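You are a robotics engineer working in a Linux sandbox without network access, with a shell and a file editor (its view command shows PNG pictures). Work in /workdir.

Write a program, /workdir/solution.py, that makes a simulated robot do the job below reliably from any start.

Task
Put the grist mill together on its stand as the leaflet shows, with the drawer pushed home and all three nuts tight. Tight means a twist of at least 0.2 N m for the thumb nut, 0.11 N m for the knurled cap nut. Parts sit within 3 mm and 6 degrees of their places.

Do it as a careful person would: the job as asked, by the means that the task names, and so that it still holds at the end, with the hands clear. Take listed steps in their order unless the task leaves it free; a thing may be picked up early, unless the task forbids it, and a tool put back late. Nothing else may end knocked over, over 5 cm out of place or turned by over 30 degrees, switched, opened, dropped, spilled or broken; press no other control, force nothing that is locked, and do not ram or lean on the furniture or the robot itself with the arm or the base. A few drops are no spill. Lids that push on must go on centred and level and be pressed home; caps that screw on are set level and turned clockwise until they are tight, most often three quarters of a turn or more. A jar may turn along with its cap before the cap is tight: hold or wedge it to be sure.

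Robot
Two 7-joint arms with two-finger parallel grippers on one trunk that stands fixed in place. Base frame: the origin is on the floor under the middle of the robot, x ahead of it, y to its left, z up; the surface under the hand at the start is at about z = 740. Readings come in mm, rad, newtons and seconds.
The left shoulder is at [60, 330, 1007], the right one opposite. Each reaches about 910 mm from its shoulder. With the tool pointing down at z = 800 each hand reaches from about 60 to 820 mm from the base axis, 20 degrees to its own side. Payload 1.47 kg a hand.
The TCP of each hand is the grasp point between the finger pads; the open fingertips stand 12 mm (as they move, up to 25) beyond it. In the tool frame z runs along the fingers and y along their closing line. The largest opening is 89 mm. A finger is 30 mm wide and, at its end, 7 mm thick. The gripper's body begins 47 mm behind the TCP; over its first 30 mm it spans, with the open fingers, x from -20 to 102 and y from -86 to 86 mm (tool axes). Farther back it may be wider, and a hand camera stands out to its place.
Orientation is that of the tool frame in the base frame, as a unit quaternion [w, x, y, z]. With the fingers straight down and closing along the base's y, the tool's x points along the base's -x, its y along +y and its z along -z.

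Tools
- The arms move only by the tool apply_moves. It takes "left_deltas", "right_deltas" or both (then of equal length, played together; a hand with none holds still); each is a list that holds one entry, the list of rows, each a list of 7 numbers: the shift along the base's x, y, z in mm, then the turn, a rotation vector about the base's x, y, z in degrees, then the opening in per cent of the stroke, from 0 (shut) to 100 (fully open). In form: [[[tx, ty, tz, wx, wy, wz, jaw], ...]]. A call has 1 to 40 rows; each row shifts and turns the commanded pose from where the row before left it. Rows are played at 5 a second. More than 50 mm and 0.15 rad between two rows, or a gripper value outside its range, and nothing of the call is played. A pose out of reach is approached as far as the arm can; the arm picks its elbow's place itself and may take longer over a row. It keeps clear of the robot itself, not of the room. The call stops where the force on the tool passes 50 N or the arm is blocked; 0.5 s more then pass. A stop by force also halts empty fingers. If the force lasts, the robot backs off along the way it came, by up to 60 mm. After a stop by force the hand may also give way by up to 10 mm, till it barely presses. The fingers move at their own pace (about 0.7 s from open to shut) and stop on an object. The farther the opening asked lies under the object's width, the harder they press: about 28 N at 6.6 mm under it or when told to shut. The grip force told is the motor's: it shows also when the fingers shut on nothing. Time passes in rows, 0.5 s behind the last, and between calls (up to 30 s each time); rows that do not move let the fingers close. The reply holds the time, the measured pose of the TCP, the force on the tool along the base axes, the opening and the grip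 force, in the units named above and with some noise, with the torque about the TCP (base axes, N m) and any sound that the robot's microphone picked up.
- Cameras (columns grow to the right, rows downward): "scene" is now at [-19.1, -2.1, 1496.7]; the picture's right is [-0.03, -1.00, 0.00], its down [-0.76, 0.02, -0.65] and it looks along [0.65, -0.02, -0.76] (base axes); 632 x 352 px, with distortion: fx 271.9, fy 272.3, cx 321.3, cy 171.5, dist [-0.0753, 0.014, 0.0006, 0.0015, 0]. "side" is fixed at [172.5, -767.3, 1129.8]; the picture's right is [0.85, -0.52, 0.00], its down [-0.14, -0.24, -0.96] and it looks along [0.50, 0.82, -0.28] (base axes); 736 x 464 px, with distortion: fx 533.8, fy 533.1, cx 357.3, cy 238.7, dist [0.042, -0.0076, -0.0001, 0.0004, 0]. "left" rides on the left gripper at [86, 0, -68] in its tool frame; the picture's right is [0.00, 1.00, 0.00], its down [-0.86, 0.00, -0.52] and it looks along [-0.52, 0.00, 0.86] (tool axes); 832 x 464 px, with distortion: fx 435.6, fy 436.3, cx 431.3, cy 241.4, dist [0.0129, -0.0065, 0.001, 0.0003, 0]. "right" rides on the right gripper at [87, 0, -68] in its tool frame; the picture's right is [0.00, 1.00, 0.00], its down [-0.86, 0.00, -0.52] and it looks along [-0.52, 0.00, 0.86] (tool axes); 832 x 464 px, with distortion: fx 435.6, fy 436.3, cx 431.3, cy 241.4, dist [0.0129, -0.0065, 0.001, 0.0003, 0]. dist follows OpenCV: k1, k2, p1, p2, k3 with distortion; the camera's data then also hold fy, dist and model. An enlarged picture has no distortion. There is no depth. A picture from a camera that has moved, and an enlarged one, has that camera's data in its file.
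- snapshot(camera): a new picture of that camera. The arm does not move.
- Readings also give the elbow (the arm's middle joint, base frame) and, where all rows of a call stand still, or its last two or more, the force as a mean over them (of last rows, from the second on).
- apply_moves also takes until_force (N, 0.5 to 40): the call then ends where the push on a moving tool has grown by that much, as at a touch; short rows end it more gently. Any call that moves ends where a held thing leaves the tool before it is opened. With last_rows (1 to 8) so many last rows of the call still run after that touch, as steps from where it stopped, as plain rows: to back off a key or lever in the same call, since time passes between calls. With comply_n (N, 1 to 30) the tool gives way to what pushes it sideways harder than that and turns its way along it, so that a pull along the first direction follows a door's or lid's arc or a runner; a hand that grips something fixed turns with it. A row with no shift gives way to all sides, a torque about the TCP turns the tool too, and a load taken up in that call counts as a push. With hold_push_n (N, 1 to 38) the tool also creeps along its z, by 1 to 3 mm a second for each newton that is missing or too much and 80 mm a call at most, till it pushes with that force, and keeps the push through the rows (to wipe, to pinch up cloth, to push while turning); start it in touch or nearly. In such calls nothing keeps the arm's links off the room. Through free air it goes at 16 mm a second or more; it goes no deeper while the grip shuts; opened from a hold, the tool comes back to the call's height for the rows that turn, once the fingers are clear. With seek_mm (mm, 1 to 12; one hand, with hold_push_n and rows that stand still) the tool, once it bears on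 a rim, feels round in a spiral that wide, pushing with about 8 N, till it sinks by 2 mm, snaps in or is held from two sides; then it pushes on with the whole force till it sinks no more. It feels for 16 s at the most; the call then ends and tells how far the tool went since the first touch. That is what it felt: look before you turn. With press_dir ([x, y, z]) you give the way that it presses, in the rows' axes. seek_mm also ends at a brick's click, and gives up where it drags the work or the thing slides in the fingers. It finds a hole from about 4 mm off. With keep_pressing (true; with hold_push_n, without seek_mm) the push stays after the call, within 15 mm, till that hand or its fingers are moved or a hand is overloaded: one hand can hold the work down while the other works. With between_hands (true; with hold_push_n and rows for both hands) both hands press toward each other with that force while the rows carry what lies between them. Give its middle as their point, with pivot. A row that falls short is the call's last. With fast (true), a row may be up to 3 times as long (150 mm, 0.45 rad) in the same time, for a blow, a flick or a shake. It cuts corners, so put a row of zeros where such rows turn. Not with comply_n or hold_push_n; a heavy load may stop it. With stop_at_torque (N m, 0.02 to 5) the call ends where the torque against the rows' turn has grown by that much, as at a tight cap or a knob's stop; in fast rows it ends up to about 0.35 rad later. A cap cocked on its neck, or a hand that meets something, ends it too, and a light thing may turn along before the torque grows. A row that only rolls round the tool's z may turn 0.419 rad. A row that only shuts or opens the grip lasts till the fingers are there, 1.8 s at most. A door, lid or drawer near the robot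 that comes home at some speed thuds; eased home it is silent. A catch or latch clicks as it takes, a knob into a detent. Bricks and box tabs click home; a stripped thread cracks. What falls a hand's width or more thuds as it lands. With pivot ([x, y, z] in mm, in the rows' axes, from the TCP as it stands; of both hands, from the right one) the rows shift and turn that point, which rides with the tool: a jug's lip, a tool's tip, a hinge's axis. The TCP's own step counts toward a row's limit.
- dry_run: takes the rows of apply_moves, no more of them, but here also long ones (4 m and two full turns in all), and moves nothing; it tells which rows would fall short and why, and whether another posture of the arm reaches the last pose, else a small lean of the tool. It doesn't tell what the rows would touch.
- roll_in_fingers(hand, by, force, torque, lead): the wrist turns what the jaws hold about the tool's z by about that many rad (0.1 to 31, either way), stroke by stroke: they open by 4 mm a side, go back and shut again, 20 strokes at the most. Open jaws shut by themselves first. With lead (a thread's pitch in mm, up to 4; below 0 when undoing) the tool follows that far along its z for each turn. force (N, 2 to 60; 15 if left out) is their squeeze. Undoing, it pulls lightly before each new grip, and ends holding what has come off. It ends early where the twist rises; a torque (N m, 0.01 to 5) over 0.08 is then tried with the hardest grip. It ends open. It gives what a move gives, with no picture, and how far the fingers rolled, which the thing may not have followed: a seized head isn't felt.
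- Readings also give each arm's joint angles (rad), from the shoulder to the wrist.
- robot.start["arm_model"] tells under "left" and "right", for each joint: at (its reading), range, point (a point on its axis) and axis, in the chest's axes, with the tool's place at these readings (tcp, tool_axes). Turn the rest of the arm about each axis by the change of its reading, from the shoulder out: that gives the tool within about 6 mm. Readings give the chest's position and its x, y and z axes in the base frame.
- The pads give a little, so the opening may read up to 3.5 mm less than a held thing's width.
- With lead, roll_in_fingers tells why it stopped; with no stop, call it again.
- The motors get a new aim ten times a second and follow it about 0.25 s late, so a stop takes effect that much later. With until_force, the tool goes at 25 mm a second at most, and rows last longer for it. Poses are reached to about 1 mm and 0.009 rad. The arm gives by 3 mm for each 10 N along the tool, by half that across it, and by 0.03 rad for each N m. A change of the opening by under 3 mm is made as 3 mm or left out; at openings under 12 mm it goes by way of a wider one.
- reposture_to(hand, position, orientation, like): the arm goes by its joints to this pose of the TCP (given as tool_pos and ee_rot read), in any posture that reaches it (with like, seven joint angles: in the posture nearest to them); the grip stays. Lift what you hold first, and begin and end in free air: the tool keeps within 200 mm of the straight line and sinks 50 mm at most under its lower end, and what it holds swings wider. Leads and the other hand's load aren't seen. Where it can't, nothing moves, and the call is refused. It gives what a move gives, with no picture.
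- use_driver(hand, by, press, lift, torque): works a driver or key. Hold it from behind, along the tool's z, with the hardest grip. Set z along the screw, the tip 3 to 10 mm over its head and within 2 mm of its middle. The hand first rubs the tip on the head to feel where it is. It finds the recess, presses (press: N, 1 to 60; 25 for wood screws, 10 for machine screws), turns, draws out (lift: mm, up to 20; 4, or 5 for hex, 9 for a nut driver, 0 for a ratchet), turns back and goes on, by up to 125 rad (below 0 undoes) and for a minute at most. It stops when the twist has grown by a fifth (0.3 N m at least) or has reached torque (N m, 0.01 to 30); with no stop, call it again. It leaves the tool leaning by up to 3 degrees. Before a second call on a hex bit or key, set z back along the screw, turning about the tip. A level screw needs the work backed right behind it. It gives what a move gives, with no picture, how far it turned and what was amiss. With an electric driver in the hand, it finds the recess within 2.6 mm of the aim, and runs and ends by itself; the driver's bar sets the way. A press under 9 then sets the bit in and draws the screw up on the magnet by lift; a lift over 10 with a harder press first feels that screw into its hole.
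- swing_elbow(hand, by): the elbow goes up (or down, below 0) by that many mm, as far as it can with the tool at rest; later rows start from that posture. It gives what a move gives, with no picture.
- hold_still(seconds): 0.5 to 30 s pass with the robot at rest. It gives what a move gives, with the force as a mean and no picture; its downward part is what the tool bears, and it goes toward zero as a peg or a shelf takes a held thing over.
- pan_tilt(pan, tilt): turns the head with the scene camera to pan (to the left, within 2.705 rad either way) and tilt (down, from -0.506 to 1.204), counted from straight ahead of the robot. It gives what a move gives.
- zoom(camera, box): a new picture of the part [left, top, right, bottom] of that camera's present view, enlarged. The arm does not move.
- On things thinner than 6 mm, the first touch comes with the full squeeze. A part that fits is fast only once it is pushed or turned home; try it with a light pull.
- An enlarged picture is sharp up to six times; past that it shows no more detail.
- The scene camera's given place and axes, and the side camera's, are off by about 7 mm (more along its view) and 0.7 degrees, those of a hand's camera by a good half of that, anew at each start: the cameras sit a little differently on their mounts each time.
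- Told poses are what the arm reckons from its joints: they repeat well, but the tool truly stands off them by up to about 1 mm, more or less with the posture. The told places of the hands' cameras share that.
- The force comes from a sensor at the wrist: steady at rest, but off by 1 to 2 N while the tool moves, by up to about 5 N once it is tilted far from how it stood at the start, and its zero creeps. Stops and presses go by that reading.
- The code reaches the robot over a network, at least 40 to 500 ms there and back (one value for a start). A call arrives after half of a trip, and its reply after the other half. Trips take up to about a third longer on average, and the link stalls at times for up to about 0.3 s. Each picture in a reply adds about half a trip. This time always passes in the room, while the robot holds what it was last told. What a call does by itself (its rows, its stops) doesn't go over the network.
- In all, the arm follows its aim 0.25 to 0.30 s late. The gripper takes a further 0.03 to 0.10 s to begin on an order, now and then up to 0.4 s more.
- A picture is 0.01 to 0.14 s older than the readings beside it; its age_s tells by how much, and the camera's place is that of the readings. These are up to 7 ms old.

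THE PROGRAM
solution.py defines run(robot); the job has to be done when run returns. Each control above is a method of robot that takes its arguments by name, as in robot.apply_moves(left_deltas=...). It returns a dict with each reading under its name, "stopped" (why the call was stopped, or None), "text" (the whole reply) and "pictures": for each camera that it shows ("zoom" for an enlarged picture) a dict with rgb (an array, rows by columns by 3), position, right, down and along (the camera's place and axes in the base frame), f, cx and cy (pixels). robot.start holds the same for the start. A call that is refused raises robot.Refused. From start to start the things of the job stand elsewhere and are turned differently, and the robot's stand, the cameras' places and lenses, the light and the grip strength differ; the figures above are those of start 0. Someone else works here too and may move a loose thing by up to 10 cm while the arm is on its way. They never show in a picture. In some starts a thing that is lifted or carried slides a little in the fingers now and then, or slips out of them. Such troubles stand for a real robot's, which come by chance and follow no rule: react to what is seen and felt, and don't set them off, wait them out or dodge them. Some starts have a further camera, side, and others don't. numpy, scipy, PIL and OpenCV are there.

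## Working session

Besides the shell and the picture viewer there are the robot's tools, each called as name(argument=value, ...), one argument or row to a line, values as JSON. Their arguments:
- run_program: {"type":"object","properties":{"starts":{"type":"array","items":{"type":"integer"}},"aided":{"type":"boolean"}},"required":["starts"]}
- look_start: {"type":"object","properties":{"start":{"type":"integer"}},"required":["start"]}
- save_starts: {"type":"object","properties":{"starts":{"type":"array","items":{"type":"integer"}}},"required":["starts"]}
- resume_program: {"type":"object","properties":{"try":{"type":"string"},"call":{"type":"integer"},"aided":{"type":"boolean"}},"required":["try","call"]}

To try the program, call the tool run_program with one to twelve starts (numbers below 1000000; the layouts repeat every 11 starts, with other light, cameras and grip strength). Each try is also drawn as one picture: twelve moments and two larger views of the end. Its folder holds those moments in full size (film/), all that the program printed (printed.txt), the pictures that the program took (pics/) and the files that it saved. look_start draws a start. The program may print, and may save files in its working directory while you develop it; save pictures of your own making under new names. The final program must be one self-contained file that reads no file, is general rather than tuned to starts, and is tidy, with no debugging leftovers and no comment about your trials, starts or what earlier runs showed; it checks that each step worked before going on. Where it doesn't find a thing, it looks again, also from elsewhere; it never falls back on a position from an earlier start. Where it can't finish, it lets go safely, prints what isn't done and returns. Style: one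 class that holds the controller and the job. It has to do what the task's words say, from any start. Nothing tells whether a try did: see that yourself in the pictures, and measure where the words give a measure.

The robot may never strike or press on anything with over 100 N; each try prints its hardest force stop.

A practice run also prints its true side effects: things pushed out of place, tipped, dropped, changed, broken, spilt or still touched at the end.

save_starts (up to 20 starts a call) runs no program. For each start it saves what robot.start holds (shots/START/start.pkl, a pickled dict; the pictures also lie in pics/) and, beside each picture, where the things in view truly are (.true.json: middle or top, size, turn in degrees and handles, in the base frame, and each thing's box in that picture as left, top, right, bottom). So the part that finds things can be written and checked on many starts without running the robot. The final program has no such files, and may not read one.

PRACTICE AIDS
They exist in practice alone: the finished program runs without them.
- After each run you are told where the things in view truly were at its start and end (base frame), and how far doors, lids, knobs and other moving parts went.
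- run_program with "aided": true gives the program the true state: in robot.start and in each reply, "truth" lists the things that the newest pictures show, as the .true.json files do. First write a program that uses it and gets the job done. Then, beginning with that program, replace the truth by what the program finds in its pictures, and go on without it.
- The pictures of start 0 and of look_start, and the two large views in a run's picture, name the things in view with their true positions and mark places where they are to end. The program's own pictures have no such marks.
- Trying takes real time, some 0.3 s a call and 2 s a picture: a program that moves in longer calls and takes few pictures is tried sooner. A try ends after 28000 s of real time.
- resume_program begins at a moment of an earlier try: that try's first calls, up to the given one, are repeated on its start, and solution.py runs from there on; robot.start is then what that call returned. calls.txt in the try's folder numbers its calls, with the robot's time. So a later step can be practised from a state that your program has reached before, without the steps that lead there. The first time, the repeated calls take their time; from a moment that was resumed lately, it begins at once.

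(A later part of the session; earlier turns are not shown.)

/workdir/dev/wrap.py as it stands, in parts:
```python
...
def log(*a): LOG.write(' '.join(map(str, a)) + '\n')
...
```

View /workdir/runs/017_start0/film.png

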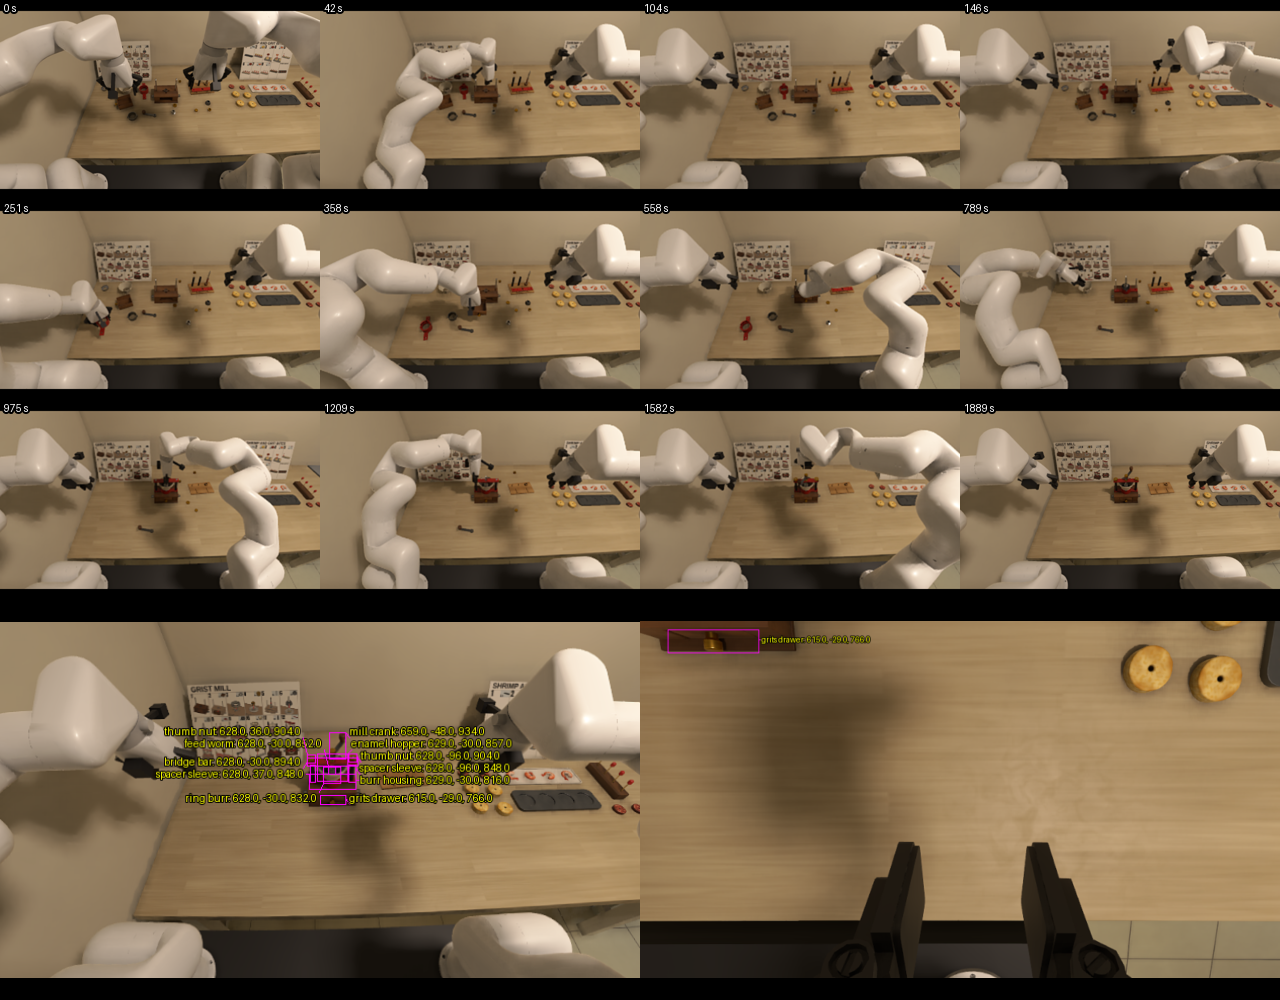

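run_program(
  starts=[23,24,25,26,27,28,29,30,31,32,33,34],
  aided=true,
)

```text
start 23: the program ran to its end; ended at 1913 s after 722 calls; force stops 0; side effects: none; picture: runs/018_start23/film.png
truly, at the start (base frame, mm): grits drawer middle [578.0, 399.0, 760.0], turned 11.0 degrees; sieve ring middle [506.0, -73.0, 745.0], turned -124.0 degrees; brass bush middle [902.0, -202.0, 748.0], turned 162.0 degrees; brass bush middle [801.0, -286.0, 748.0], turned 149.0 degrees; mill spindle middle [676.0, -393.0, 816.0], turned -101.0 degrees; cone burr middle [518.0, -249.0, 751.0], turned 173.0 degrees; feed worm middle [453.0, -265.0, 752.0], turned -10.0 degrees; burr housing middle [658.0, 115.0, 758.0], turned 20.0 degrees; ring burr middle [542.0, 239.0, 751.0], turned 0.0 degrees; enamel hopper middle [718.0, 413.0, 763.0], turned 7.0 degrees; spacer sleeve middle [698.0, -285.0, 790.0], turned -101.0 degrees; spacer sleeve middle [688.0, -334.0, 790.0], turned -101.0 degrees; bridge bar middle [631.0, -333.0, 760.0], turned -101.0 degrees; mill crank middle [359.0, 235.0, 759.0], turned 49.0 degrees; thumb nut middle [505.0, 73.0, 746.0], turned -86.0 degrees; knurled cap nut middle [703.0, -201.0, 747.0], turned 155.0 degrees
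truly, at the end (base frame, mm): grits drawer middle [615.0, -31.0, 766.0], turned -90.0 degrees; sieve ring middle [628.0, -31.0, 803.0], turned -66.0 degrees; brass bush middle [629.0, -30.0, 898.0], turned 75.0 degrees; brass bush middle [628.0, -30.0, 806.0], turned -134.0 degrees; mill spindle middle [629.0, -30.0, 867.0], turned 76.0 degrees; cone burr middle [629.0, -30.0, 829.0], turned 76.0 degrees; feed worm middle [629.0, -30.0, 852.0], turned -163.0 degrees; burr housing middle [628.0, -30.0, 816.0], turned 90.0 degrees; ring burr middle [628.0, -30.0, 832.0], turned -89.0 degrees; enamel hopper middle [627.0, -30.0, 857.0], turned -86.0 degrees; spacer sleeve middle [628.0, 36.0, 848.0], turned -120.0 degrees; spacer sleeve middle [628.0, -96.0, 848.0], turned 91.0 degrees; bridge bar middle [628.0, -30.0, 894.0], turned 90.0 degrees; mill crank middle [660.0, -48.0, 934.0], turned -29.0 degrees; thumb nut middle [628.0, -96.0, 904.0], turned -25.0 degrees; thumb nut middle [628.0, 36.0, 904.0], turned -155.0 degrees
#139 fit the drawer: the drawer doesn't enter its slot
#191 fit the drawer: the part slipped out of the fingers
#719 The mill is put together.
calls 719 cpu 82

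start 24: the program ran to its end; ended at 1810 s after 801 calls; force stops 0; side effects: none; picture: runs/018_start24/film.png
truly, at the start (base frame, mm): grits drawer middle [348.0, 314.0, 760.0], turned 117.0 degrees; sieve ring middle [686.0, 128.0, 745.0], turned 48.0 degrees; brass bush middle [688.0, -482.0, 748.0], turned 92.0 degrees; brass bush middle [839.0, -355.0, 748.0], turned -52.0 degrees; mill spindle middle [745.0, -334.0, 816.0], turned -92.0 degrees; cone burr middle [719.0, -119.0, 751.0], turned 91.0 degrees; feed worm middle [884.0, -403.0, 752.0], turned -14.0 degrees; burr housing middle [391.0, 71.0, 758.0], turned -79.0 degrees; ring burr middle [525.0, 176.0, 751.0], turned -40.0 degrees; enamel hopper middle [621.0, 379.0, 763.0], turned -137.0 degrees; spacer sleeve middle [749.0, -224.0, 790.0], turned -92.0 degrees; spacer sleeve middle [747.0, -274.0, 790.0], turned -92.0 degrees; bridge bar middle [691.0, -282.0, 760.0], turned -92.0 degrees; mill crank middle [773.0, -32.0, 759.0], turned -42.0 degrees; thumb nut middle [615.0, -433.0, 746.0], turned 110.0 degrees; thumb nut middle [558.0, -276.0, 746.0], turned 113.0 degrees
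truly, at the end (base frame, mm): grits drawer middle [615.0, -30.0, 766.0], turned -90.0 degrees; sieve ring middle [628.0, -30.0, 803.0], turned 79.0 degrees; brass bush middle [629.0, -30.0, 806.0], turned -30.0 degrees; brass bush middle [628.0, -31.0, 898.0], turned -107.0 degrees; mill spindle middle [629.0, -31.0, 867.0], turned 82.0 degrees; cone burr middle [629.0, -30.0, 829.0], turned 22.0 degrees; feed worm middle [629.0, -30.0, 852.0], turned 145.0 degrees; burr housing middle [628.0, -30.0, 816.0], turned -90.0 degrees; ring burr middle [628.0, -30.0, 832.0], turned -90.0 degrees; enamel hopper middle [627.0, -30.0, 857.0], turned 145.0 degrees; spacer sleeve middle [628.0, 36.0, 848.0], turned 140.0 degrees; spacer sleeve middle [628.0, -97.0, 848.0], turned 60.0 degrees; bridge bar middle [628.0, -30.0, 894.0], turned 90.0 degrees; mill crank middle [659.0, -48.0, 934.0], turned -31.0 degrees; thumb nut middle [628.0, -96.0, 904.0], turned 120.0 degrees; thumb nut middle [628.0, 36.0, 904.0], turned 122.0 degrees
#614 tighten the cap nut: the crank doesn't come to its place
#716 tighten the cap nut: the crank doesn't come to its place
#800 The mill is put together.
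calls 800 cpu 65

start 25: the program ran to its end; ended at 1544 s after 673 calls; force stops 1, the hardest at 50 N; side effects: none; picture: runs/018_start25/film.png
truly, at the start (base frame, mm): grits drawer middle [626.0, 314.0, 760.0], turned -95.0 degrees; sieve ring middle [560.0, 141.0, 745.0], turned 53.0 degrees; brass bush middle [536.0, -266.0, 748.0], turned -173.0 degrees; mill spindle middle [735.0, -293.0, 816.0], turned -88.0 degrees; cone burr middle [522.0, -3.0, 751.0], turned 131.0 degrees; feed worm middle [577.0, -131.0, 752.0], turned -110.0 degrees; burr housing middle [769.0, 240.0, 758.0], turned -99.0 degrees; ring burr middle [531.0, 496.0, 751.0], turned -35.0 degrees; enamel hopper middle [728.0, 447.0, 763.0], turned -87.0 degrees; spacer sleeve middle [731.0, -183.0, 790.0], turned -88.0 degrees; spacer sleeve middle [733.0, -233.0, 790.0], turned -88.0 degrees; bridge bar middle [677.0, -245.0, 760.0], turned -88.0 degrees; mill crank middle [396.0, 185.0, 759.0], turned 109.0 degrees; thumb nut middle [598.0, -190.0, 746.0], turned -144.0 degrees; thumb nut middle [519.0, -205.0, 746.0], turned -19.0 degrees; knurled cap nut middle [830.0, -347.0, 747.0], turned -111.0 degrees
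truly, at the end (base frame, mm): grits drawer middle [665.0, 21.0, 766.0], turned -90.0 degrees; sieve ring middle [678.0, 20.0, 803.0], turned 101.0 degrees; brass bush middle [679.0, 20.0, 898.0], turned -17.0 degrees; mill spindle middle [679.0, 20.0, 867.0], turned 136.0 degrees; cone burr middle [678.0, 21.0, 829.0], turned 19.0 degrees; feed worm middle [679.0, 20.0, 852.0], turned 18.0 degrees; burr housing middle [678.0, 20.0, 816.0], turned -90.0 degrees; ring burr middle [678.0, 20.0, 832.0], turned -90.0 degrees; enamel hopper middle [678.0, 20.0, 857.0], turned -173.0 degrees; spacer sleeve middle [677.0, 86.0, 848.0], turned -136.0 degrees; spacer sleeve middle [678.0, -46.0, 848.0], turned 146.0 degrees; bridge bar middle [678.0, 20.0, 894.0], turned -90.0 degrees; mill crank middle [711.0, 2.0, 934.0], turned -29.0 degrees; thumb nut middle [678.0, -46.0, 904.0], turned -150.0 degrees; thumb nut middle [678.0, 86.0, 904.0], turned 29.0 degrees; knurled cap nut middle [680.0, 20.0, 933.0], turned -38.0 degrees
#151 fit the drawer: the drawer doesn't enter its slot
#672 The mill is put together.
calls 672 cpu 61

start 26: the program ran to its end; ended at 229 s after 148 calls; force stops 0; side effects: mill ring is still touched; picture: runs/018_start26/film.png
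truly, at the start (base frame, mm): grits drawer middle [430.0, 404.0, 760.0], turned -121.0 degrees; sieve ring middle [338.0, 71.0, 745.0], turned -124.0 degrees; brass bush middle [817.0, -184.0, 748.0], turned -113.0 degrees; brass bush middle [440.0, -200.0, 748.0], turned -94.0 degrees; mill spindle middle [708.0, -325.0, 816.0], turned -67.0 degrees; cone burr middle [762.0, -505.0, 751.0], turned 111.0 degrees; feed worm middle [723.0, -145.0, 752.0], turned 4.0 degrees; burr housing middle [599.0, 130.0, 758.0], turned -171.0 degrees; ring burr middle [502.0, -98.0, 751.0], turned 154.0 degrees; enamel hopper middle [698.0, 253.0, 763.0], turned -169.0 degrees; spacer sleeve middle [664.0, -224.0, 790.0], turned -67.0 degrees; spacer sleeve middle [684.0, -270.0, 790.0], turned -67.0 degrees; bridge bar middle [636.0, -301.0, 760.0], turned -67.0 degrees; mill crank middle [578.0, 294.0, 759.0], turned -119.0 degrees; thumb nut middle [749.0, -70.0, 746.0], turned -100.0 degrees; thumb nut middle [874.0, -455.0, 746.0], turned 116.0 degrees
truly, at the end (base frame, mm): grits drawer middle [430.0, 404.0, 760.0], turned -121.0 degrees; sieve ring middle [338.0, 71.0, 745.0], turned -124.0 degrees; brass bush middle [817.0, -184.0, 748.0], turned -113.0 degrees; brass bush middle [440.0, -200.0, 748.0], turned -94.0 degrees; mill spindle middle [708.0, -325.0, 816.0], turned -67.0 degrees; cone burr middle [762.0, -505.0, 751.0], turned 111.0 degrees; feed worm middle [521.0, -280.0, 752.0], turned 3.0 degrees; burr housing middle [599.0, 130.0, 758.0], turned -171.0 degrees; ring burr middle [409.0, 329.0, 1068.0], turned -180.0 degrees; enamel hopper middle [698.0, 253.0, 763.0], turned -169.0 degrees; spacer sleeve middle [664.0, -224.0, 790.0], turned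 -67.0 degrees; spacer sleeve middle [684.0, -270.0, 790.0], turned -67.0 degrees; bridge bar middle [636.0, -301.0, 760.0], turned -67.0 degrees; mill crank middle [578.0, 294.0, 759.0], turned -119.0 degrees; thumb nut middle [749.0, -70.0, 746.0], turned -100.0 degrees; thumb nut middle [874.0, -455.0, 746.0], turned 116.0 degrees
#116 fit the drawer: the arm can't go there (it found no way there; nothing moved)
#118 fit the drawer: the arm can't go there (it found no way there; nothing moved)
#120 fit the drawer: the arm can't go there (it found no way there; nothing moved)
#121 fit the drawer: the arm can't go there (it found no way there; nothing moved)
#122 fit the drawer: the arm can't go there (it found no way there; nothing moved)
#123 fit the drawer: the arm can't go there (it found no way there; nothing moved)
#123 giving up on: fit the drawer
#126 Not done: fit the drawer, push the drawer home, fit the sieve ring, fit the lower bush, fit the spindle, fit the cone burr, fit the feed worm, fit the burr housing, fit the ring burr, fit the hopper, fit the left sleeve, fit the right sleeve, fit the bridge bar, fit the left thumb nut, tighten the left thumb nut, fit the right thumb nut, tighten the right thumb nut, fit the upper bush, fit the crank, fit the cap nut, tighten the cap nut, turn the crank to its place.
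calls 126 cpu 22

start 27: the program ran to its end; ended at 1553 s after 668 calls; force stops 0; side effects: none; picture: runs/018_start27/film.png
truly, at the start (base frame, mm): grits drawer middle [572.0, 392.0, 760.0], turned -105.0 degrees; sieve ring middle [538.0, 5.0, 745.0], turned 71.0 degrees; brass bush middle [562.0, -194.0, 748.0], turned 157.0 degrees; brass bush middle [371.0, -124.0, 748.0], turned 71.0 degrees; mill spindle middle [787.0, -314.0, 816.0], turned -72.0 degrees; cone burr middle [542.0, -132.0, 751.0], turned 129.0 degrees; feed worm middle [630.0, -169.0, 752.0], turned 111.0 degrees; burr housing middle [697.0, 242.0, 758.0], turned 163.0 degrees; ring burr middle [550.0, 126.0, 751.0], turned 26.0 degrees; enamel hopper middle [748.0, 446.0, 763.0], turned -146.0 degrees; spacer sleeve middle [754.0, -210.0, 790.0], turned -72.0 degrees; spacer sleeve middle [769.0, -257.0, 790.0], turned -72.0 degrees; bridge bar middle [719.0, -284.0, 760.0], turned -72.0 degrees; mill crank middle [845.0, 25.0, 759.0], turned 15.0 degrees; thumb nut middle [679.0, -125.0, 746.0], turned -86.0 degrees; thumb nut middle [502.0, -249.0, 746.0], turned -48.0 degrees
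truly, at the end (base frame, mm): grits drawer middle [666.0, 19.0, 766.0], turned -90.0 degrees; sieve ring middle [678.0, 20.0, 803.0], turned 132.0 degrees; brass bush middle [679.0, 20.0, 898.0], turned 164.0 degrees; brass bush middle [678.0, 20.0, 806.0], turned 96.0 degrees; mill spindle middle [679.0, 20.0, 867.0], turned 142.0 degrees; cone burr middle [679.0, 20.0, 829.0], turned -96.0 degrees; feed worm middle [679.0, 20.0, 852.0], turned -156.0 degrees; burr housing middle [678.0, 20.0, 816.0], turned -90.0 degrees; ring burr middle [678.0, 21.0, 832.0], turned 90.0 degrees; enamel hopper middle [677.0, 22.0, 857.0], turned 167.0 degrees; spacer sleeve middle [678.0, 86.0, 848.0], turned 51.0 degrees; spacer sleeve middle [678.0, -46.0, 848.0], turned -47.0 degrees; bridge bar middle [678.0, 20.0, 894.0], turned -90.0 degrees; mill crank middle [710.0, 2.0, 934.0], turned -30.0 degrees; thumb nut middle [678.0, -46.0, 904.0], turned 150.0 degrees; thumb nut middle [678.0, 86.0, 904.0], turned -74.0 degrees
#278 fit the burr housing: the part slipped out of the fingers
#665 The mill is put together.
calls 665 cpu 62

start 28: the program ran to its end; ended at 1552 s after 592 calls; force stops 0; side effects: none; picture: runs/018_start28/film.png
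truly, at the start (base frame, mm): grits drawer middle [479.0, 342.0, 760.0], turned 3.0 degrees; sieve ring middle [777.0, -10.0, 745.0], turned -156.0 degrees; brass bush middle [393.0, -80.0, 748.0], turned -105.0 degrees; brass bush middle [515.0, -399.0, 748.0], turned -29.0 degrees; mill spindle middle [762.0, -326.0, 816.0], turned -103.0 degrees; cone burr middle [540.0, -169.0, 751.0], turned 125.0 degrees; feed worm middle [635.0, -385.0, 752.0], turned 90.0 degrees; burr housing middle [734.0, 176.0, 758.0], turned -88.0 degrees; ring burr middle [567.0, 229.0, 751.0], turned 75.0 degrees; enamel hopper middle [706.0, 423.0, 763.0], turned -29.0 degrees; spacer sleeve middle [786.0, -219.0, 790.0], turned -103.0 degrees; spacer sleeve middle [775.0, -268.0, 790.0], turned -103.0 degrees; bridge bar middle [718.0, -265.0, 760.0], turned -103.0 degrees; mill crank middle [556.0, 122.0, 759.0], turned 114.0 degrees; thumb nut middle [465.0, -252.0, 746.0], turned -10.0 degrees; thumb nut middle [465.0, 26.0, 746.0], turned 33.0 degrees
truly, at the end (base frame, mm): grits drawer middle [615.0, -30.0, 766.0], turned -90.0 degrees; sieve ring middle [628.0, -30.0, 803.0], turned -169.0 degrees; brass bush middle [628.0, -30.0, 898.0], turned -45.0 degrees; brass bush middle [628.0, -30.0, 806.0], turned -3.0 degrees; mill spindle middle [628.0, -30.0, 867.0], turned 75.0 degrees; cone burr middle [628.0, -30.0, 829.0], turned -42.0 degrees; feed worm middle [628.0, -30.0, 852.0], turned -45.0 degrees; burr housing middle [628.0, -30.0, 816.0], turned -90.0 degrees; ring burr middle [628.0, -30.0, 832.0], turned 90.0 degrees; enamel hopper middle [628.0, -30.0, 857.0], turned -146.0 degrees; spacer sleeve middle [628.0, -96.0, 848.0], turned 179.0 degrees; spacer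 sleeve middle [628.0, 36.0, 848.0], turned -179.0 degrees; bridge bar middle [628.0, -30.0, 894.0], turned 90.0 degrees; mill crank middle [659.0, -47.0, 934.0], turned -30.0 degrees; thumb nut middle [628.0, 36.0, 904.0], turned 47.0 degrees; thumb nut middle [628.0, -96.0, 904.0], turned 85.0 degrees
#592 The mill is put together.
calls 592 cpu 44

start 29: the program ran to its end; ended at 1670 s after 926 calls; force stops 0; side effects: none; picture: runs/018_start29/film.png
truly, at the start (base frame, mm): grits drawer middle [483.0, 362.0, 760.0], turned -161.0 degrees; sieve ring middle [511.0, 75.0, 745.0], turned 37.0 degrees; brass bush middle [669.0, 102.0, 748.0], turned -83.0 degrees; brass bush middle [449.0, 6.0, 748.0], turned -18.0 degrees; mill spindle middle [705.0, -284.0, 816.0], turned -84.0 degrees; cone burr middle [727.0, 80.0, 751.0], turned -157.0 degrees; feed worm middle [887.0, -106.0, 752.0], turned -104.0 degrees; burr housing middle [688.0, 238.0, 758.0], turned 169.0 degrees; ring burr middle [510.0, 176.0, 751.0], turned -137.0 degrees; enamel hopper middle [705.0, 411.0, 763.0], turned -2.0 degrees; spacer sleeve middle [695.0, -174.0, 790.0], turned -84.0 degrees; spacer sleeve middle [700.0, -224.0, 790.0], turned -84.0 degrees; bridge bar middle [645.0, -239.0, 760.0], turned -84.0 degrees; mill crank middle [460.0, -70.0, 759.0], turned 147.0 degrees; thumb nut middle [749.0, 1.0, 746.0], turned 0.0 degrees; thumb nut middle [808.0, -68.0, 746.0], turned 93.0 degrees
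truly, at the end (base frame, mm): grits drawer middle [615.0, -30.0, 766.0], turned -90.0 degrees; sieve ring middle [628.0, -31.0, 803.0], turned 83.0 degrees; brass bush middle [627.0, -29.0, 898.0], turned 20.0 degrees; mill spindle middle [628.0, -30.0, 867.0], turned -94.0 degrees; cone burr middle [628.0, -30.0, 829.0], turned 27.0 degrees; feed worm middle [628.0, -30.0, 852.0], turned 27.0 degrees; burr housing middle [628.0, -30.0, 816.0], turned 90.0 degrees; ring burr middle [627.0, -31.0, 832.0], turned -90.0 degrees; enamel hopper middle [627.0, -31.0, 857.0], turned -74.0 degrees; spacer sleeve middle [628.0, 36.0, 848.0], turned 147.0 degrees; spacer sleeve middle [628.0, -97.0, 848.0], turned 81.0 degrees; bridge bar middle [628.0, -30.0, 894.0], turned 90.0 degrees; mill crank middle [597.0, -8.0, 932.0], turned 146.0 degrees; thumb nut middle [628.0, -96.0, 904.0], turned -52.0 degrees; thumb nut middle [628.0, 36.0, 904.0], turned 15.0 degrees; knurled cap nut middle [430.0, -257.0, 747.0], turned 109.0 degrees
#128 fit the drawer: the part isn't where it was
#412 fit the hopper: the part slipped out of the fingers
#506 fit the right sleeve: the part slipped out of the fingers
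#707 fit the cap nut: the arm can't go there (it found no way there; nothing moved)
#746 fit the cap nut: the arm can't go there (it found no way there; nothing moved)
#785 fit the cap nut: the arm can't go there (it found no way there; nothing moved)
#824 fit the cap nut: the arm can't go there (it found no way there; nothing moved)
#863 fit the cap nut: the arm can't go there (it found no way there; nothing moved)
#902 fit the cap nut: the arm can't go there (it found no way there; nothing moved)
#902 giving up on: fit the cap nut
#905 Not done: fit the cap nut, tighten the cap nut, turn the crank to its place.
calls 905 cpu 96

start 30: the program ran to its end; ended at 3588 s after 1067 calls; force stops 0; side effects: none; picture: runs/018_start30/film.png
truly, at the start (base frame, mm): grits drawer middle [445.0, 304.0, 760.0], turned -7.0 degrees; sieve ring middle [426.0, -44.0, 745.0], turned -4.0 degrees; brass bush middle [795.0, -131.0, 748.0], turned -94.0 degrees; brass bush middle [504.0, -105.0, 748.0], turned -127.0 degrees; mill spindle middle [697.0, -366.0, 816.0], turned -91.0 degrees; cone burr middle [843.0, -293.0, 751.0], turned -93.0 degrees; feed worm middle [363.0, -311.0, 752.0], turned 59.0 degrees; burr housing middle [626.0, 180.0, 758.0], turned 151.0 degrees; ring burr middle [741.0, 55.0, 751.0], turned 94.0 degrees; enamel hopper middle [697.0, 347.0, 763.0], turned -163.0 degrees; spacer sleeve middle [699.0, -256.0, 790.0], turned -91.0 degrees; spacer sleeve middle [698.0, -306.0, 790.0], turned -91.0 degrees; bridge bar middle [642.0, -315.0, 760.0], turned -91.0 degrees; mill crank middle [790.0, -85.0, 759.0], turned -2.0 degrees; thumb nut middle [510.0, -43.0, 746.0], turned 45.0 degrees; thumb nut middle [685.0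, -149.0, 746.0], turned -92.0 degrees
truly, at the end (base frame, mm): grits drawer middle [615.0, -30.0, 766.0], turned -90.0 degrees; sieve ring middle [628.0, -30.0, 803.0], turned 57.0 degrees; brass bush middle [627.0, -30.0, 898.0], turned 165.0 degrees; brass bush middle [628.0, -30.0, 806.0], turned -31.0 degrees; mill spindle middle [627.0, -30.0, 867.0], turned -85.0 degrees; cone burr middle [628.0, -30.0, 829.0], turned -149.0 degrees; feed worm middle [627.0, -30.0, 852.0], turned -145.0 degrees; burr housing middle [628.0, -30.0, 816.0], turned -90.0 degrees; ring burr middle [629.0, -30.0, 832.0], turned -90.0 degrees; enamel hopper middle [630.0, -31.0, 857.0], turned 116.0 degrees; spacer sleeve middle [628.0, 36.0, 848.0], turned 151.0 degrees; spacer sleeve middle [628.0, -97.0, 848.0], turned 92.0 degrees; bridge bar middle [628.0, -30.0, 894.0], turned 90.0 degrees; mill crank middle [593.0, -15.0, 931.0], turned 155.0 degrees; thumb nut middle [628.0, 36.0, 904.0], turned 101.0 degrees; thumb nut middle [628.0, -96.0, 904.0], turned -146.0 degrees
#114 fit the drawer: the part slipped out of the fingers
#630 fit the cap nut: the part slipped out of the fingers
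#718 tighten the cap nut: the nut doesn't get tight
#786 tighten the cap nut: the nut doesn't get tight
#854 tighten the cap nut: the nut doesn't get tight
#923 tighten the cap nut: the nut doesn't get tight
#991 tighten the cap nut: the nut doesn't get tight
#1059 tighten the cap nut: the nut doesn't get tight
#1059 giving up on: tighten the cap nut
#1065 Not done: tighten the cap nut, turn the crank to its place.
calls 1065 cpu 75

start 31: the program ran to its end; ended at 1510 s after 741 calls; force stops 0; side effects: none; picture: runs/018_start31/film.png
truly, at the start (base frame, mm): grits drawer middle [466.0, 471.0, 760.0], turned -94.0 degrees; sieve ring middle [474.0, 217.0, 745.0], turned 17.0 degrees; brass bush middle [602.0, -193.0, 748.0], turned 87.0 degrees; brass bush middle [804.0, -8.0, 748.0], turned -138.0 degrees; mill spindle middle [746.0, -225.0, 816.0], turned -90.0 degrees; cone burr middle [483.0, -333.0, 751.0], turned -92.0 degrees; feed worm middle [493.0, 99.0, 752.0], turned 84.0 degrees; burr housing middle [722.0, 320.0, 758.0], turned -77.0 degrees; ring burr middle [405.0, 335.0, 751.0], turned -3.0 degrees; enamel hopper middle [703.0, 483.0, 763.0], turned -104.0 degrees; spacer sleeve middle [746.0, -115.0, 790.0], turned -90.0 degrees; spacer sleeve middle [746.0, -165.0, 790.0], turned -90.0 degrees; bridge bar middle [690.0, -175.0, 760.0], turned -90.0 degrees; mill crank middle [759.0, 82.0, 759.0], turned 131.0 degrees; thumb nut middle [626.0, -49.0, 746.0], turned -69.0 degrees; thumb nut middle [529.0, -79.0, 746.0], turned -68.0 degrees
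truly, at the end (base frame, mm): grits drawer middle [616.0, 70.0, 766.0], turned -90.0 degrees; sieve ring middle [628.0, 70.0, 803.0], turned 46.0 degrees; brass bush middle [628.0, 70.0, 806.0], turned 148.0 degrees; brass bush middle [628.0, 70.0, 898.0], turned 169.0 degrees; mill spindle middle [628.0, 70.0, 867.0], turned -93.0 degrees; cone burr middle [628.0, 70.0, 829.0], turned -32.0 degrees; feed worm middle [628.0, 70.0, 852.0], turned 148.0 degrees; burr housing middle [628.0, 70.0, 816.0], turned -90.0 degrees; ring burr middle [628.0, 71.0, 832.0], turned -90.0 degrees; enamel hopper middle [628.0, 70.0, 857.0], turned 173.0 degrees; spacer sleeve middle [628.0, 136.0, 848.0], turned -177.0 degrees; spacer sleeve middle [627.0, 4.0, 848.0], turned 12.0 degrees; bridge bar middle [628.0, 70.0, 894.0], turned -90.0 degrees; mill crank middle [599.0, 44.0, 936.0], turned -138.0 degrees; thumb nut middle [628.0, 4.0, 904.0], turned -93.0 degrees; thumb nut middle [628.0, 136.0, 904.0], turned -11.0 degrees
#162 fit the lower bush: the fingers have missed the part
#558 fit the crank: the part isn't seen in its seat
#593 fit the crank: the part isn't found
#629 fit the crank: the part isn't found
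#665 fit the crank: the part isn't found
#701 fit the crank: the part isn't found
#737 fit the crank: the part isn't found
#737 giving up on: fit the crank
#740 Not done: fit the crank, fit the cap nut, tighten the cap nut, turn the crank to its place.
calls 740 cpu 74

start 32: the program ran to its end; ended at 773 s after 482 calls; force stops 0; side effects: none; picture: runs/018_start32/film.png
truly, at the start (base frame, mm): grits drawer middle [483.0, 345.0, 760.0], turned -147.0 degrees; sieve ring middle [673.0, 124.0, 745.0], turned 123.0 degrees; brass bush middle [866.0, -232.0, 748.0], turned 180.0 degrees; brass bush middle [542.0, -206.0, 748.0], turned -164.0 degrees; mill spindle middle [707.0, -374.0, 816.0], turned -83.0 degrees; cone burr middle [541.0, 59.0, 751.0], turned -110.0 degrees; feed worm middle [364.0, -153.0, 752.0], turned -102.0 degrees; burr housing middle [810.0, -103.0, 758.0], turned -164.0 degrees; ring burr middle [416.0, 135.0, 751.0], turned -49.0 degrees; enamel hopper middle [678.0, 245.0, 763.0], turned 96.0 degrees; spacer sleeve middle [692.0, -265.0, 790.0], turned -83.0 degrees; spacer sleeve middle [699.0, -314.0, 790.0], turned -83.0 degrees; bridge bar middle [645.0, -331.0, 760.0], turned -83.0 degrees; mill crank middle [714.0, -198.0, 759.0], turned -6.0 degrees; thumb nut middle [457.0, -121.0, 746.0], turned -92.0 degrees; thumb nut middle [472.0, -348.0, 746.0], turned -69.0 degrees
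truly, at the end (base frame, mm): grits drawer middle [615.0, -80.0, 766.0], turned -90.0 degrees; sieve ring middle [628.0, -80.0, 803.0], turned 138.0 degrees; brass bush middle [866.0, -232.0, 748.0], turned 180.0 degrees; brass bush middle [628.0, -80.0, 806.0], turned -147.0 degrees; mill spindle middle [628.0, -80.0, 867.0], turned -82.0 degrees; cone burr middle [629.0, -80.0, 829.0], turned -23.0 degrees; feed worm middle [629.0, -80.0, 852.0], turned 38.0 degrees; burr housing middle [896.0, -122.0, 758.0], turned -164.0 degrees; ring burr middle [416.0, 135.0, 751.0], turned -49.0 degrees; enamel hopper middle [678.0, 245.0, 763.0], turned 96.0 degrees; spacer sleeve middle [692.0, -265.0, 790.0], turned -83.0 degrees; spacer sleeve middle [699.0, -314.0, 790.0], turned -83.0 degrees; bridge bar middle [644.0, -331.0, 760.0], turned -83.0 degrees; mill crank middle [714.0, -198.0, 759.0], turned -6.0 degrees; thumb nut middle [460.0, -221.0, 746.0], turned -92.0 degrees; thumb nut middle [472.0, -348.0, 746.0], turned -69.0 degrees
#86 fit the drawer: the part isn't where it was
#297 fit the burr housing: there is no way to carry the part
#333 fit the burr housing: there is no way to carry the part
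#369 fit the burr housing: there is no way to carry the part
#405 fit the burr housing: there is no way to carry the part
#441 fit the burr housing: there is no way to carry the part
#477 fit the burr housing: there is no way to carry the part
#477 giving up on: fit the burr housing
#480 Not done: fit the burr housing, fit the ring burr, fit the hopper, fit the left sleeve, fit the right sleeve, fit the bridge bar, fit the left thumb nut, tighten the left thumb nut, fit the right thumb nut, tighten the right thumb nut, fit the upper bush, fit the crank, fit the cap nut, tighten the cap nut, turn the crank to its place.
calls 480 cpu 109

start 33: the program ran to its end; ended at 424 s after 242 calls; force stops 0; side effects: mill drawer is still touched; picture: runs/018_start33/film.png
truly, at the start (base frame, mm): grits drawer middle [565.0, 263.0, 760.0], turned -160.0 degrees; sieve ring middle [719.0, 436.0, 745.0], turned 85.0 degrees; brass bush middle [494.0, -316.0, 748.0], turned -40.0 degrees; brass bush middle [771.0, -146.0, 748.0], turned 152.0 degrees; mill spindle middle [731.0, -345.0, 816.0], turned -84.0 degrees; cone burr middle [553.0, -319.0, 751.0], turned 148.0 degrees; feed worm middle [481.0, -74.0, 752.0], turned 128.0 degrees; burr housing middle [681.0, 130.0, 758.0], turned 6.0 degrees; ring burr middle [455.0, 190.0, 751.0], turned 8.0 degrees; enamel hopper middle [693.0, 264.0, 763.0], turned 86.0 degrees; spacer sleeve middle [720.0, -236.0, 790.0], turned -84.0 degrees; spacer sleeve middle [725.0, -286.0, 790.0], turned -84.0 degrees; bridge bar middle [670.0, -301.0, 760.0], turned -84.0 degrees; mill crank middle [469.0, 82.0, 759.0], turned 79.0 degrees; thumb nut middle [537.0, -88.0, 746.0], turned -12.0 degrees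; thumb nut middle [879.0, -284.0, 746.0], turned 175.0 degrees
truly, at the end (base frame, mm): grits drawer middle [394.0, 371.0, 1059.0], turned 90.0 degrees; sieve ring middle [719.0, 436.0, 745.0], turned 85.0 degrees; brass bush middle [494.0, -316.0, 748.0], turned -40.0 degrees; brass bush middle [771.0, -146.0, 748.0], turned 152.0 degrees; mill spindle middle [731.0, -345.0, 816.0], turned -84.0 degrees; cone burr middle [553.0, -319.0, 751.0], turned 148.0 degrees; feed worm middle [401.0, -161.0, 752.0], turned -52.0 degrees; burr housing middle [380.0, 340.0, 758.0], turned -173.0 degrees; ring burr middle [455.0, 190.0, 751.0], turned 8.0 degrees; enamel hopper middle [693.0, 264.0, 763.0], turned 86.0 degrees; spacer sleeve middle [720.0, -236.0, 790.0], turned -84.0 degrees; spacer sleeve middle [725.0, -286.0, 790.0], turned -84.0 degrees; bridge bar middle [670.0, -301.0, 760.0], turned -84.0 degrees; mill crank middle [360.0, 99.0, 759.0], turned 79.0 degrees; thumb nut middle [560.0, -180.0, 746.0], turned -148.0 degrees; thumb nut middle [879.0, -284.0, 746.0], turned 175.0 degrees
#111 fit the drawer: the part isn't where it was
#217 fit the drawer: the drawer doesn't enter its slot
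#221 fit the drawer: the arm can't go there (it found no way there; nothing moved)
#223 fit the drawer: the arm can't go there (it found no way there; nothing moved)
#224 fit the drawer: the arm can't go there (it found no way there; nothing moved)
#225 fit the drawer: the arm can't go there (it found no way there; nothing moved)
#225 giving up on: fit the drawer
#227 Not done: fit the drawer, push the drawer home, fit the sieve ring, fit the lower bush, fit the spindle, fit the cone burr, fit the feed worm, fit the burr housing, fit the ring burr, fit the hopper, fit the left sleeve, fit the right sleeve, fit the bridge bar, fit the left thumb nut, tighten the left thumb nut, fit the right thumb nut, tighten the right thumb nut, fit the upper bush, fit the crank, fit the cap nut, tighten the cap nut, turn the crank to its place.
calls 227 cpu 41

start 34: the program ran to its end; ended at 609 s after 396 calls; force stops 0; side effects: none; picture: runs/018_start34/film.png
truly, at the start (base frame, mm): grits drawer middle [578.0, 399.0, 760.0], turned 11.0 degrees; sieve ring middle [506.0, -73.0, 745.0], turned -124.0 degrees; brass bush middle [902.0, -203.0, 748.0], turned 162.0 degrees; brass bush middle [801.0, -286.0, 748.0], turned 149.0 degrees; mill spindle middle [676.0, -393.0, 816.0], turned -101.0 degrees; cone burr middle [518.0, -249.0, 751.0], turned 173.0 degrees; feed worm middle [453.0, -265.0, 752.0], turned -10.0 degrees; burr housing middle [658.0, 115.0, 758.0], turned 20.0 degrees; ring burr middle [542.0, 239.0, 751.0], turned 0.0 degrees; enamel hopper middle [718.0, 413.0, 763.0], turned 7.0 degrees; spacer sleeve middle [697.0, -286.0, 790.0], turned -101.0 degrees; spacer sleeve middle [688.0, -335.0, 790.0], turned -101.0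 degrees; bridge bar middle [631.0, -334.0, 760.0], turned -101.0 degrees; mill crank middle [359.0, 235.0, 759.0], turned 49.0 degrees; thumb nut middle [505.0, 73.0, 746.0], turned -86.0 degrees; knurled cap nut middle [702.0, -202.0, 747.0], turned 155.0 degrees
truly, at the end (base frame, mm): grits drawer middle [615.0, -30.0, 766.0], turned -90.0 degrees; sieve ring middle [628.0, -31.0, 803.0], turned -63.0 degrees; brass bush middle [902.0, -203.0, 748.0], turned 162.0 degrees; brass bush middle [628.0, -30.0, 806.0], turned -99.0 degrees; mill spindle middle [552.0, 70.0, 748.0], turned 172.0 degrees; cone burr middle [518.0, -249.0, 751.0], turned 173.0 degrees; feed worm middle [453.0, -265.0, 752.0], turned -10.0 degrees; burr housing middle [658.0, 115.0, 758.0], turned 20.0 degrees; ring burr middle [542.0, 239.0, 751.0], turned 0.0 degrees; enamel hopper middle [718.0, 413.0, 763.0], turned 7.0 degrees; spacer sleeve middle [697.0, -286.0, 790.0], turned -101.0 degrees; spacer sleeve middle [688.0, -335.0, 790.0], turned -101.0 degrees; bridge bar middle [631.0, -334.0, 760.0], turned -101.0 degrees; mill crank middle [359.0, 235.0, 759.0], turned 49.0 degrees; thumb nut middle [504.0, 75.0, 746.0], turned -84.0 degrees; thumb nut middle [560.0, -181.0, 746.0], turned -152.0 degrees
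#210 fit the spindle: the part slipped out of the fingers
#247 fit the spindle: the part isn't found
#283 fit the spindle: the part isn't found
#319 fit the spindle: the part isn't found
#355 fit the spindle: the part isn't found
#391 fit the spindle: the part isn't found
#391 giving up on: fit the spindle
#394 Not done: fit the spindle, fit the cone burr, fit the feed worm, fit the burr housing, fit the ring burr, fit the hopper, fit the left sleeve, fit the right sleeve, fit the bridge bar, fit the left thumb nut, tighten the left thumb nut, fit the right thumb nut, tighten the right thumb nut, fit the upper bush, fit the crank, fit the cap nut, tighten the cap nut, turn the crank to its place.
calls 394 cpu 101
```

```bash
cd /workdir; for s in 23 24 25 26 27 28 29 30 31 32 33 34; do echo -n "$s: "; ls -ld --time-style=full-iso runs/018_start$s | awk '{print $7}'; done | tr '\n' ' '; echo; cat > dev/ctx.sh <<'E'
#!/bin/bash
# ctx.sh run call before after
awk -v c="$2" -v b="${3:-12}" -v a="${4:-3}" '{ if (match($0,/^#[0-9]+/)) n=substr($0,2,RLENGTH-1)+0; if (n>=c-b && n<=c+a) print }' /workdir/runs/$1/log.txt | grep -v '^#[0-9]* look' | cut -c1-${W:-230}
E
chmod +x dev/ctx.sh; echo ---- 23; dev/ctx.sh 018_start23 139 16 3;  dev/ctx.sh 018_start23 191 4 0; echo ---- 25; dev/ctx.sh 018_start25 151 14 3; echo ---- 33; dev/ctx.sh 018_start33 217 14 6
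```

```text
23: 21:23:07.672004149 24: 21:24:09.420006406 25: 21:18:25.095993821 26: 20:56:55.583946691 27: 21:17:55.447992738 28: 21:19:31.091996233 29: 21:16:40.331989992 30: 23:01:19.040219474 31: 21:16:32.683989713 32: 21:04:15.235962760 33: 20:59:42.399952788 34: 21:02:16.319958413 
---- 23
#123 t249 repos l  -> [540.6 375.4 845. ] w17.3 F[0.1, 0.0, 0.2] j7 -1.46 
    fit drawer 0.56 d [-0.3  0.  -0. ] r[0.  0.  0.6]
#126 t252 apply l[  0.   -0.3 -10.   -0.    0.    0.6]  -> [540.6 375.5 835.6] w17.3 F[0.6, 0.0, 0.1] j7 -1.46 
#127 t255 apply l[  0.   0. -50.   0.   0.   0.] until_f=6 -> [540.4 375.3 784.8] w17.3 F[-0.1, -0.1, 0.1] j7 -1.46 
#128 t256 apply l[0. 0. 0. 0. 0. 0.]  -> [540.3 375.4 784.8] w4.1 F[0.4, 0.3, 0.3] j7 -1.46 
    fit drawer 0.49 d [-0.8 -0.2 -0. ] r[0.  0.  0.6]
#131 t262 apply l[ 0.  0. 60.  0.  0.  0.] until_f=12 -> [540.7 375.2 844.8] w4.1 F[-0.3, 0.1, -0.8] j7 -1.45 
== fetched drawer left lean 0 cost 1.5
#132 t264 repos l  -> [429.5  57.5 875.6] w4.1 F[0.5, 0.0, -0.5] j7 -2.50 
#133 t266 repos l  -> [495.6   9.3 836. ] w4.1 F[0.0, 0.1, -0.8] j7 -2.48 
    TRUTH held grits drawer [ 0.31 -0.72  0.5 ] yaw -90.0 tilt 0
    fit drawer 0.63 d [0.4 0.3 0.1] r[ 0.1 -0.3  0.1]
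    fit drawer 0.68 d [ 0.9 -0.4 -0.4] r[ 0.1 -0.4 -0.3]
    fit stand 0.00 d [0. 0. 0.] r[0. 0. 0.]
#136 t269 apply l[-0.1 -0.1 -5.  -0.1  0.3 -0.1]  -> [495.4  10.  830.4] w4.1 F[-0.1, -0.2, -0.8] j7 -2.49 
#137 t272 apply l[  0.    0.  -38.8   0.    0.    0. ] until_f=6 -> [495.1  10.  792.1] w4.1 F[-0.1, -0.1, -0.5] j7 -2.48 
#138 t273 apply l[56.   0.2  0.   0.   0.   0. ] until_f=8 -> [504.6   9.6 791. ] w4.1 F[-2.1, 0.7, -0.6] j7 -2.50 stopped in row 2 (left hand): TOUCH
#139 t275 apply l[-9.4 -0.  -0.   0.   0.   0. ] until_f=8 -> [496.1   9.3 791.9] w4.1 F[0.1, 0.3, -0.8] j7 -2.48 
PRINT fit the drawer: the drawer doesn't enter its slot
#140 t278 apply l[ 0.1  0.1 43.8  0.1 -0.3  0.1] until_f=15 -> [495.7   9.9 835.5] w4.1 F[-0.5, -0.2, -0.6] j7 -2.48 
#141 t279 apply r[0. 0. 0. 0. 0. 0.]  -> [ 400.2 -330.4 1090.2] w48.3 F[-0.1, 0.2, 0.1] j7 -0.00 
#142 t282 repos l  -> [344.6 138.7 847. ] w4.1 F[0.1, 0.1, -0.7] j7 -2.56 
#187 t376 apply l[  0.   0. -50.   0.   0.   0.] until_f=6 -> [344.9 139.8 784.7] w16.5 F[-0.2, 0.0, 0.3] j7 -2.55 
#188 t378 apply l[0. 0. 0. 0. 0. 0.]  -> [344.9 139.7 784.9] w4.1 F[-0.1, 0.0, 0.1] j7 -2.55 
    fit drawer 0.62 d [ 0.3  0.6 -0. ] r[ 0.  -0.   0.2]
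#191 t382 apply l[ 0.  0. 60.  0.  0.  0.] until_f=12 -> [344.6 140.1 830.2] w0.0 F[-0.2, 0.3, -0.1] j7 -2.55 stopped in row 3 (left hand): the held thing left the tool; the commanded pose is now the measured one
PRINT fit the drawer: the part slipped out of the fingers
---- 25
#137 t223 apply l[ -0.8  -1.1 -10.    0.    0.   -0.6]  -> [607.9 275.3 835.8] w16.4 F[-0.2, -0.1, -0.2] j7 -2.79 
#138 t226 apply l[  0.   0. -50.   0.   0.   0.] until_f=6 -> [607.1 274.4 784.7] w16.4 F[-0.1, -0.3, -0.3] j7 -2.74 
#139 t227 apply l[0. 0. 0. 0. 0. 0.]  -> [606.9 275.8 784.9] w4.0 F[-0.2, -0.1, -0.1] j7 -2.74 
    fit drawer 0.62 d [-0.2 -0.7 -0. ] r[-0.  -0.  -0.4]
#142 t231 apply l[ 0.  0. 60.  0.  0.  0.] until_f=12 -> [606.8 275.5 845.2] w4.0 F[-0.2, -0.2, -1.2] j7 -2.80 
== fetched drawer left lean 0 cost 3.2
#143 t233 repos l  -> [606.8 274.9 895.8] w4.0 F[-0.1, -0.4, -1.0] j7 -2.85 
#144 t235 repos l  -> [472.3  32.4 876.6] w4.0 F[-0.2, -0.2, -1.0] j7 -2.50 
#145 t236 repos l  -> [545.3 -20.6 836. ] w4.0 F[-0.2, -0.2, -1.2] j7 -2.51 
    TRUTH held grits drawer [-1.1   0.14  0.55] yaw -90.0 tilt 0
    fit drawer 0.67 d [0.3 0.1 0. ] r[-0.1 -0.3 -0.1]
    fit drawer 0.71 d [ 1.1  0.4 -0.1] r[-0.  -0.7  0.1]
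    fit stand 0.00 d [0. 0. 0.] r[0. 0. 0.]
#148 t238 apply l[ 0.  -0.3 -5.   0.1  0.3  0.1]  -> [545.2 -20.5 831.4] w4.0 F[-0.2, -0.5, -1.2] j7 -2.50 
#149 t240 apply l[  0.    0.  -38.8   0.    0.    0. ] until_f=6 -> [545.4 -20.7 792.5] w4.0 F[-0.1, -0.6, -1.0] j7 -2.50 
#150 t242 apply l[56.  -0.1  0.   0.   0.   0. ] until_f=8 -> [555.3 -20.9 792.4] w4.0 F[-1.5, 0.0, -1.1] j7 -2.49 stopped in row 2 (left hand): TOUCH
#151 t243 apply l[-10.1   0.   -0.    0.    0.    0. ] until_f=8 -> [545.5 -20.  792.4] w4.0 F[-0.1, -0.5, -1.2] j7 -2.50 
PRINT fit the drawer: the drawer doesn't enter its slot
#152 t245 apply l[-0.   0.3 43.8 -0.1 -0.3 -0.1] until_f=15 -> [545.8 -20.2 836.5] w4.0 F[-0.2, -0.4, -1.3] j7 -2.50 
#153 t246 apply r[0. 0. 0. 0. 0. 0.]  -> [ 400.1 -330.1 1089.9] w88.7 F[-0.2, 0.0, -0.1] j7 -0.00 
#154 t247 repos l  -> [ 364.6 -200.3  848.2] w4.0 F[-0.1, 0.0, -0.6] j7 -2.07 
---- 33
    fit drawer 0.62 d [ 0.1 -0.4 -0. ] r[ 0.  -0.  -0.3]
#204 t377 apply l[ -0.5   0.  -10.    0.    0.   -0.3]  -> [597.5 292.5 835.6] w17.3 F[0.1, 0.2, 0.0] j7 2.00 
#205 t380 apply l[  0.   0. -50.   0.   0.   0.] until_f=6 -> [597.3 292.6 784.5] w17.3 F[-0.3, 0.0, 0.2] j7 2.00 
#206 t381 apply l[0. 0. 0. 0. 0. 0.]  -> [597.3 292.6 784.7] w4.0 F[-0.1, 0.4, 0.1] j7 2.00 
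    fit drawer 0.60 d [ 0.9  0.1 -0. ] r[-0.  -0.   0.8]
#209 t386 apply l[ 0.  0. 60.  0.  0.  0.] until_f=12 -> [597.2 292.7 845.1] w4.0 F[0.0, 0.0, -1.0] j7 2.00 
== fetched drawer left lean 0 cost 1.5
#210 t392 repos l  -> [429.7  57.9 875.7] w4.0 F[0.0, 0.4, -1.1] j7 -2.52 
#211 t394 repos l  -> [495.3   9.9 835.9] w4.0 F[0.2, 0.1, -1.4] j7 -2.50 
    TRUTH held grits drawer [-0.46 -0.77 -1.82] yaw -91.0 tilt 3
    fit drawer 0.59 d [ 0.5  0.7 -0.2] r[0.2 0.1 0.6]
    fit drawer 0.69 d [ 0.1 -0.2 -2.2] r[ 0.3  1.8 -0.3]
    fit stand 0.00 d [0. 0. 0.] r[0. 0. 0.]
#214 t396 apply l[-0.2 -0.3 -5.  -0.2 -0.1 -0.6]  -> [494.6   9.9 830.3] w4.0 F[0.1, 0.1, -0.9] j7 -2.50 
#215 t399 apply l[  0.    0.  -38.8   0.    0.    0. ] until_f=6 -> [495.4   8.9 793.4] w4.0 F[-1.0, 0.1, 2.9] j7 -2.50 
#216 t400 apply l[56.  0.  0.  0.  0.  0.] until_f=8 -> [505.5  10.4 791.1] w4.0 F[-1.5, 0.8, -0.9] j7 -2.52 stopped in row 2 (left hand): TOUCH
#217 t402 apply l[-10.7  -0.   -0.    0.    0.    0. ] until_f=8 -> [495.4   9.5 792.1] w4.0 F[0.2, 0.0, -1.0] j7 -2.51 
PRINT fit the drawer: the drawer doesn't enter its slot
#218 t404 apply l[ 0.2  0.3 43.8  0.2  0.1  0.6] until_f=15 -> [495.6  10.  836. ] w4.0 F[0.0, 0.1, -1.2] j7 -2.50 
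#219 t405 apply r[0. 0. 0. 0. 0. 0.]  -> [ 400.3 -329.5 1089.7] w88.7 F[0.3, 1.0, 0.3] j7 0.00 
#220 t407 repos l  -> [430.4  57.9 875.3] w4.0 F[0.1, 0.0, -1.2] j7 -2.52 
REFUSED reposture_to it found no way there; nothing moved
#221 t410 repos l  -> [ 448.5 -151.4  884.4] w4.0 F[-0.1, 0.3, -0.9] j7 -2.26 
REFUSED reposture_to it found no way there; nothing moved
REFUSED reposture_to it found no way there; nothing moved
PRINT fit the drawer: the arm can't go there (it found no way there; nothing moved)
#222 t411 apply r[0. 0. 0. 0. 0. 0.]  -> [ 400.3 -329.5 1089.7] w88.7 F[-0.2, 0.4, 0.2] j7 0.01 
REFUSED reposture_to it found no way there; nothing moved
REFUSED reposture_to it found no way there; nothing moved
#223 t414 repos l  -> [ 433.7 -200.7  878.1] w4.0 F[-0.3, 0.3, -0.8] j7 -2.19 
REFUSED reposture_to it found no way there; nothing moved
PRINT fit the drawer: the arm can't go there (it found no way there; nothing moved)
```

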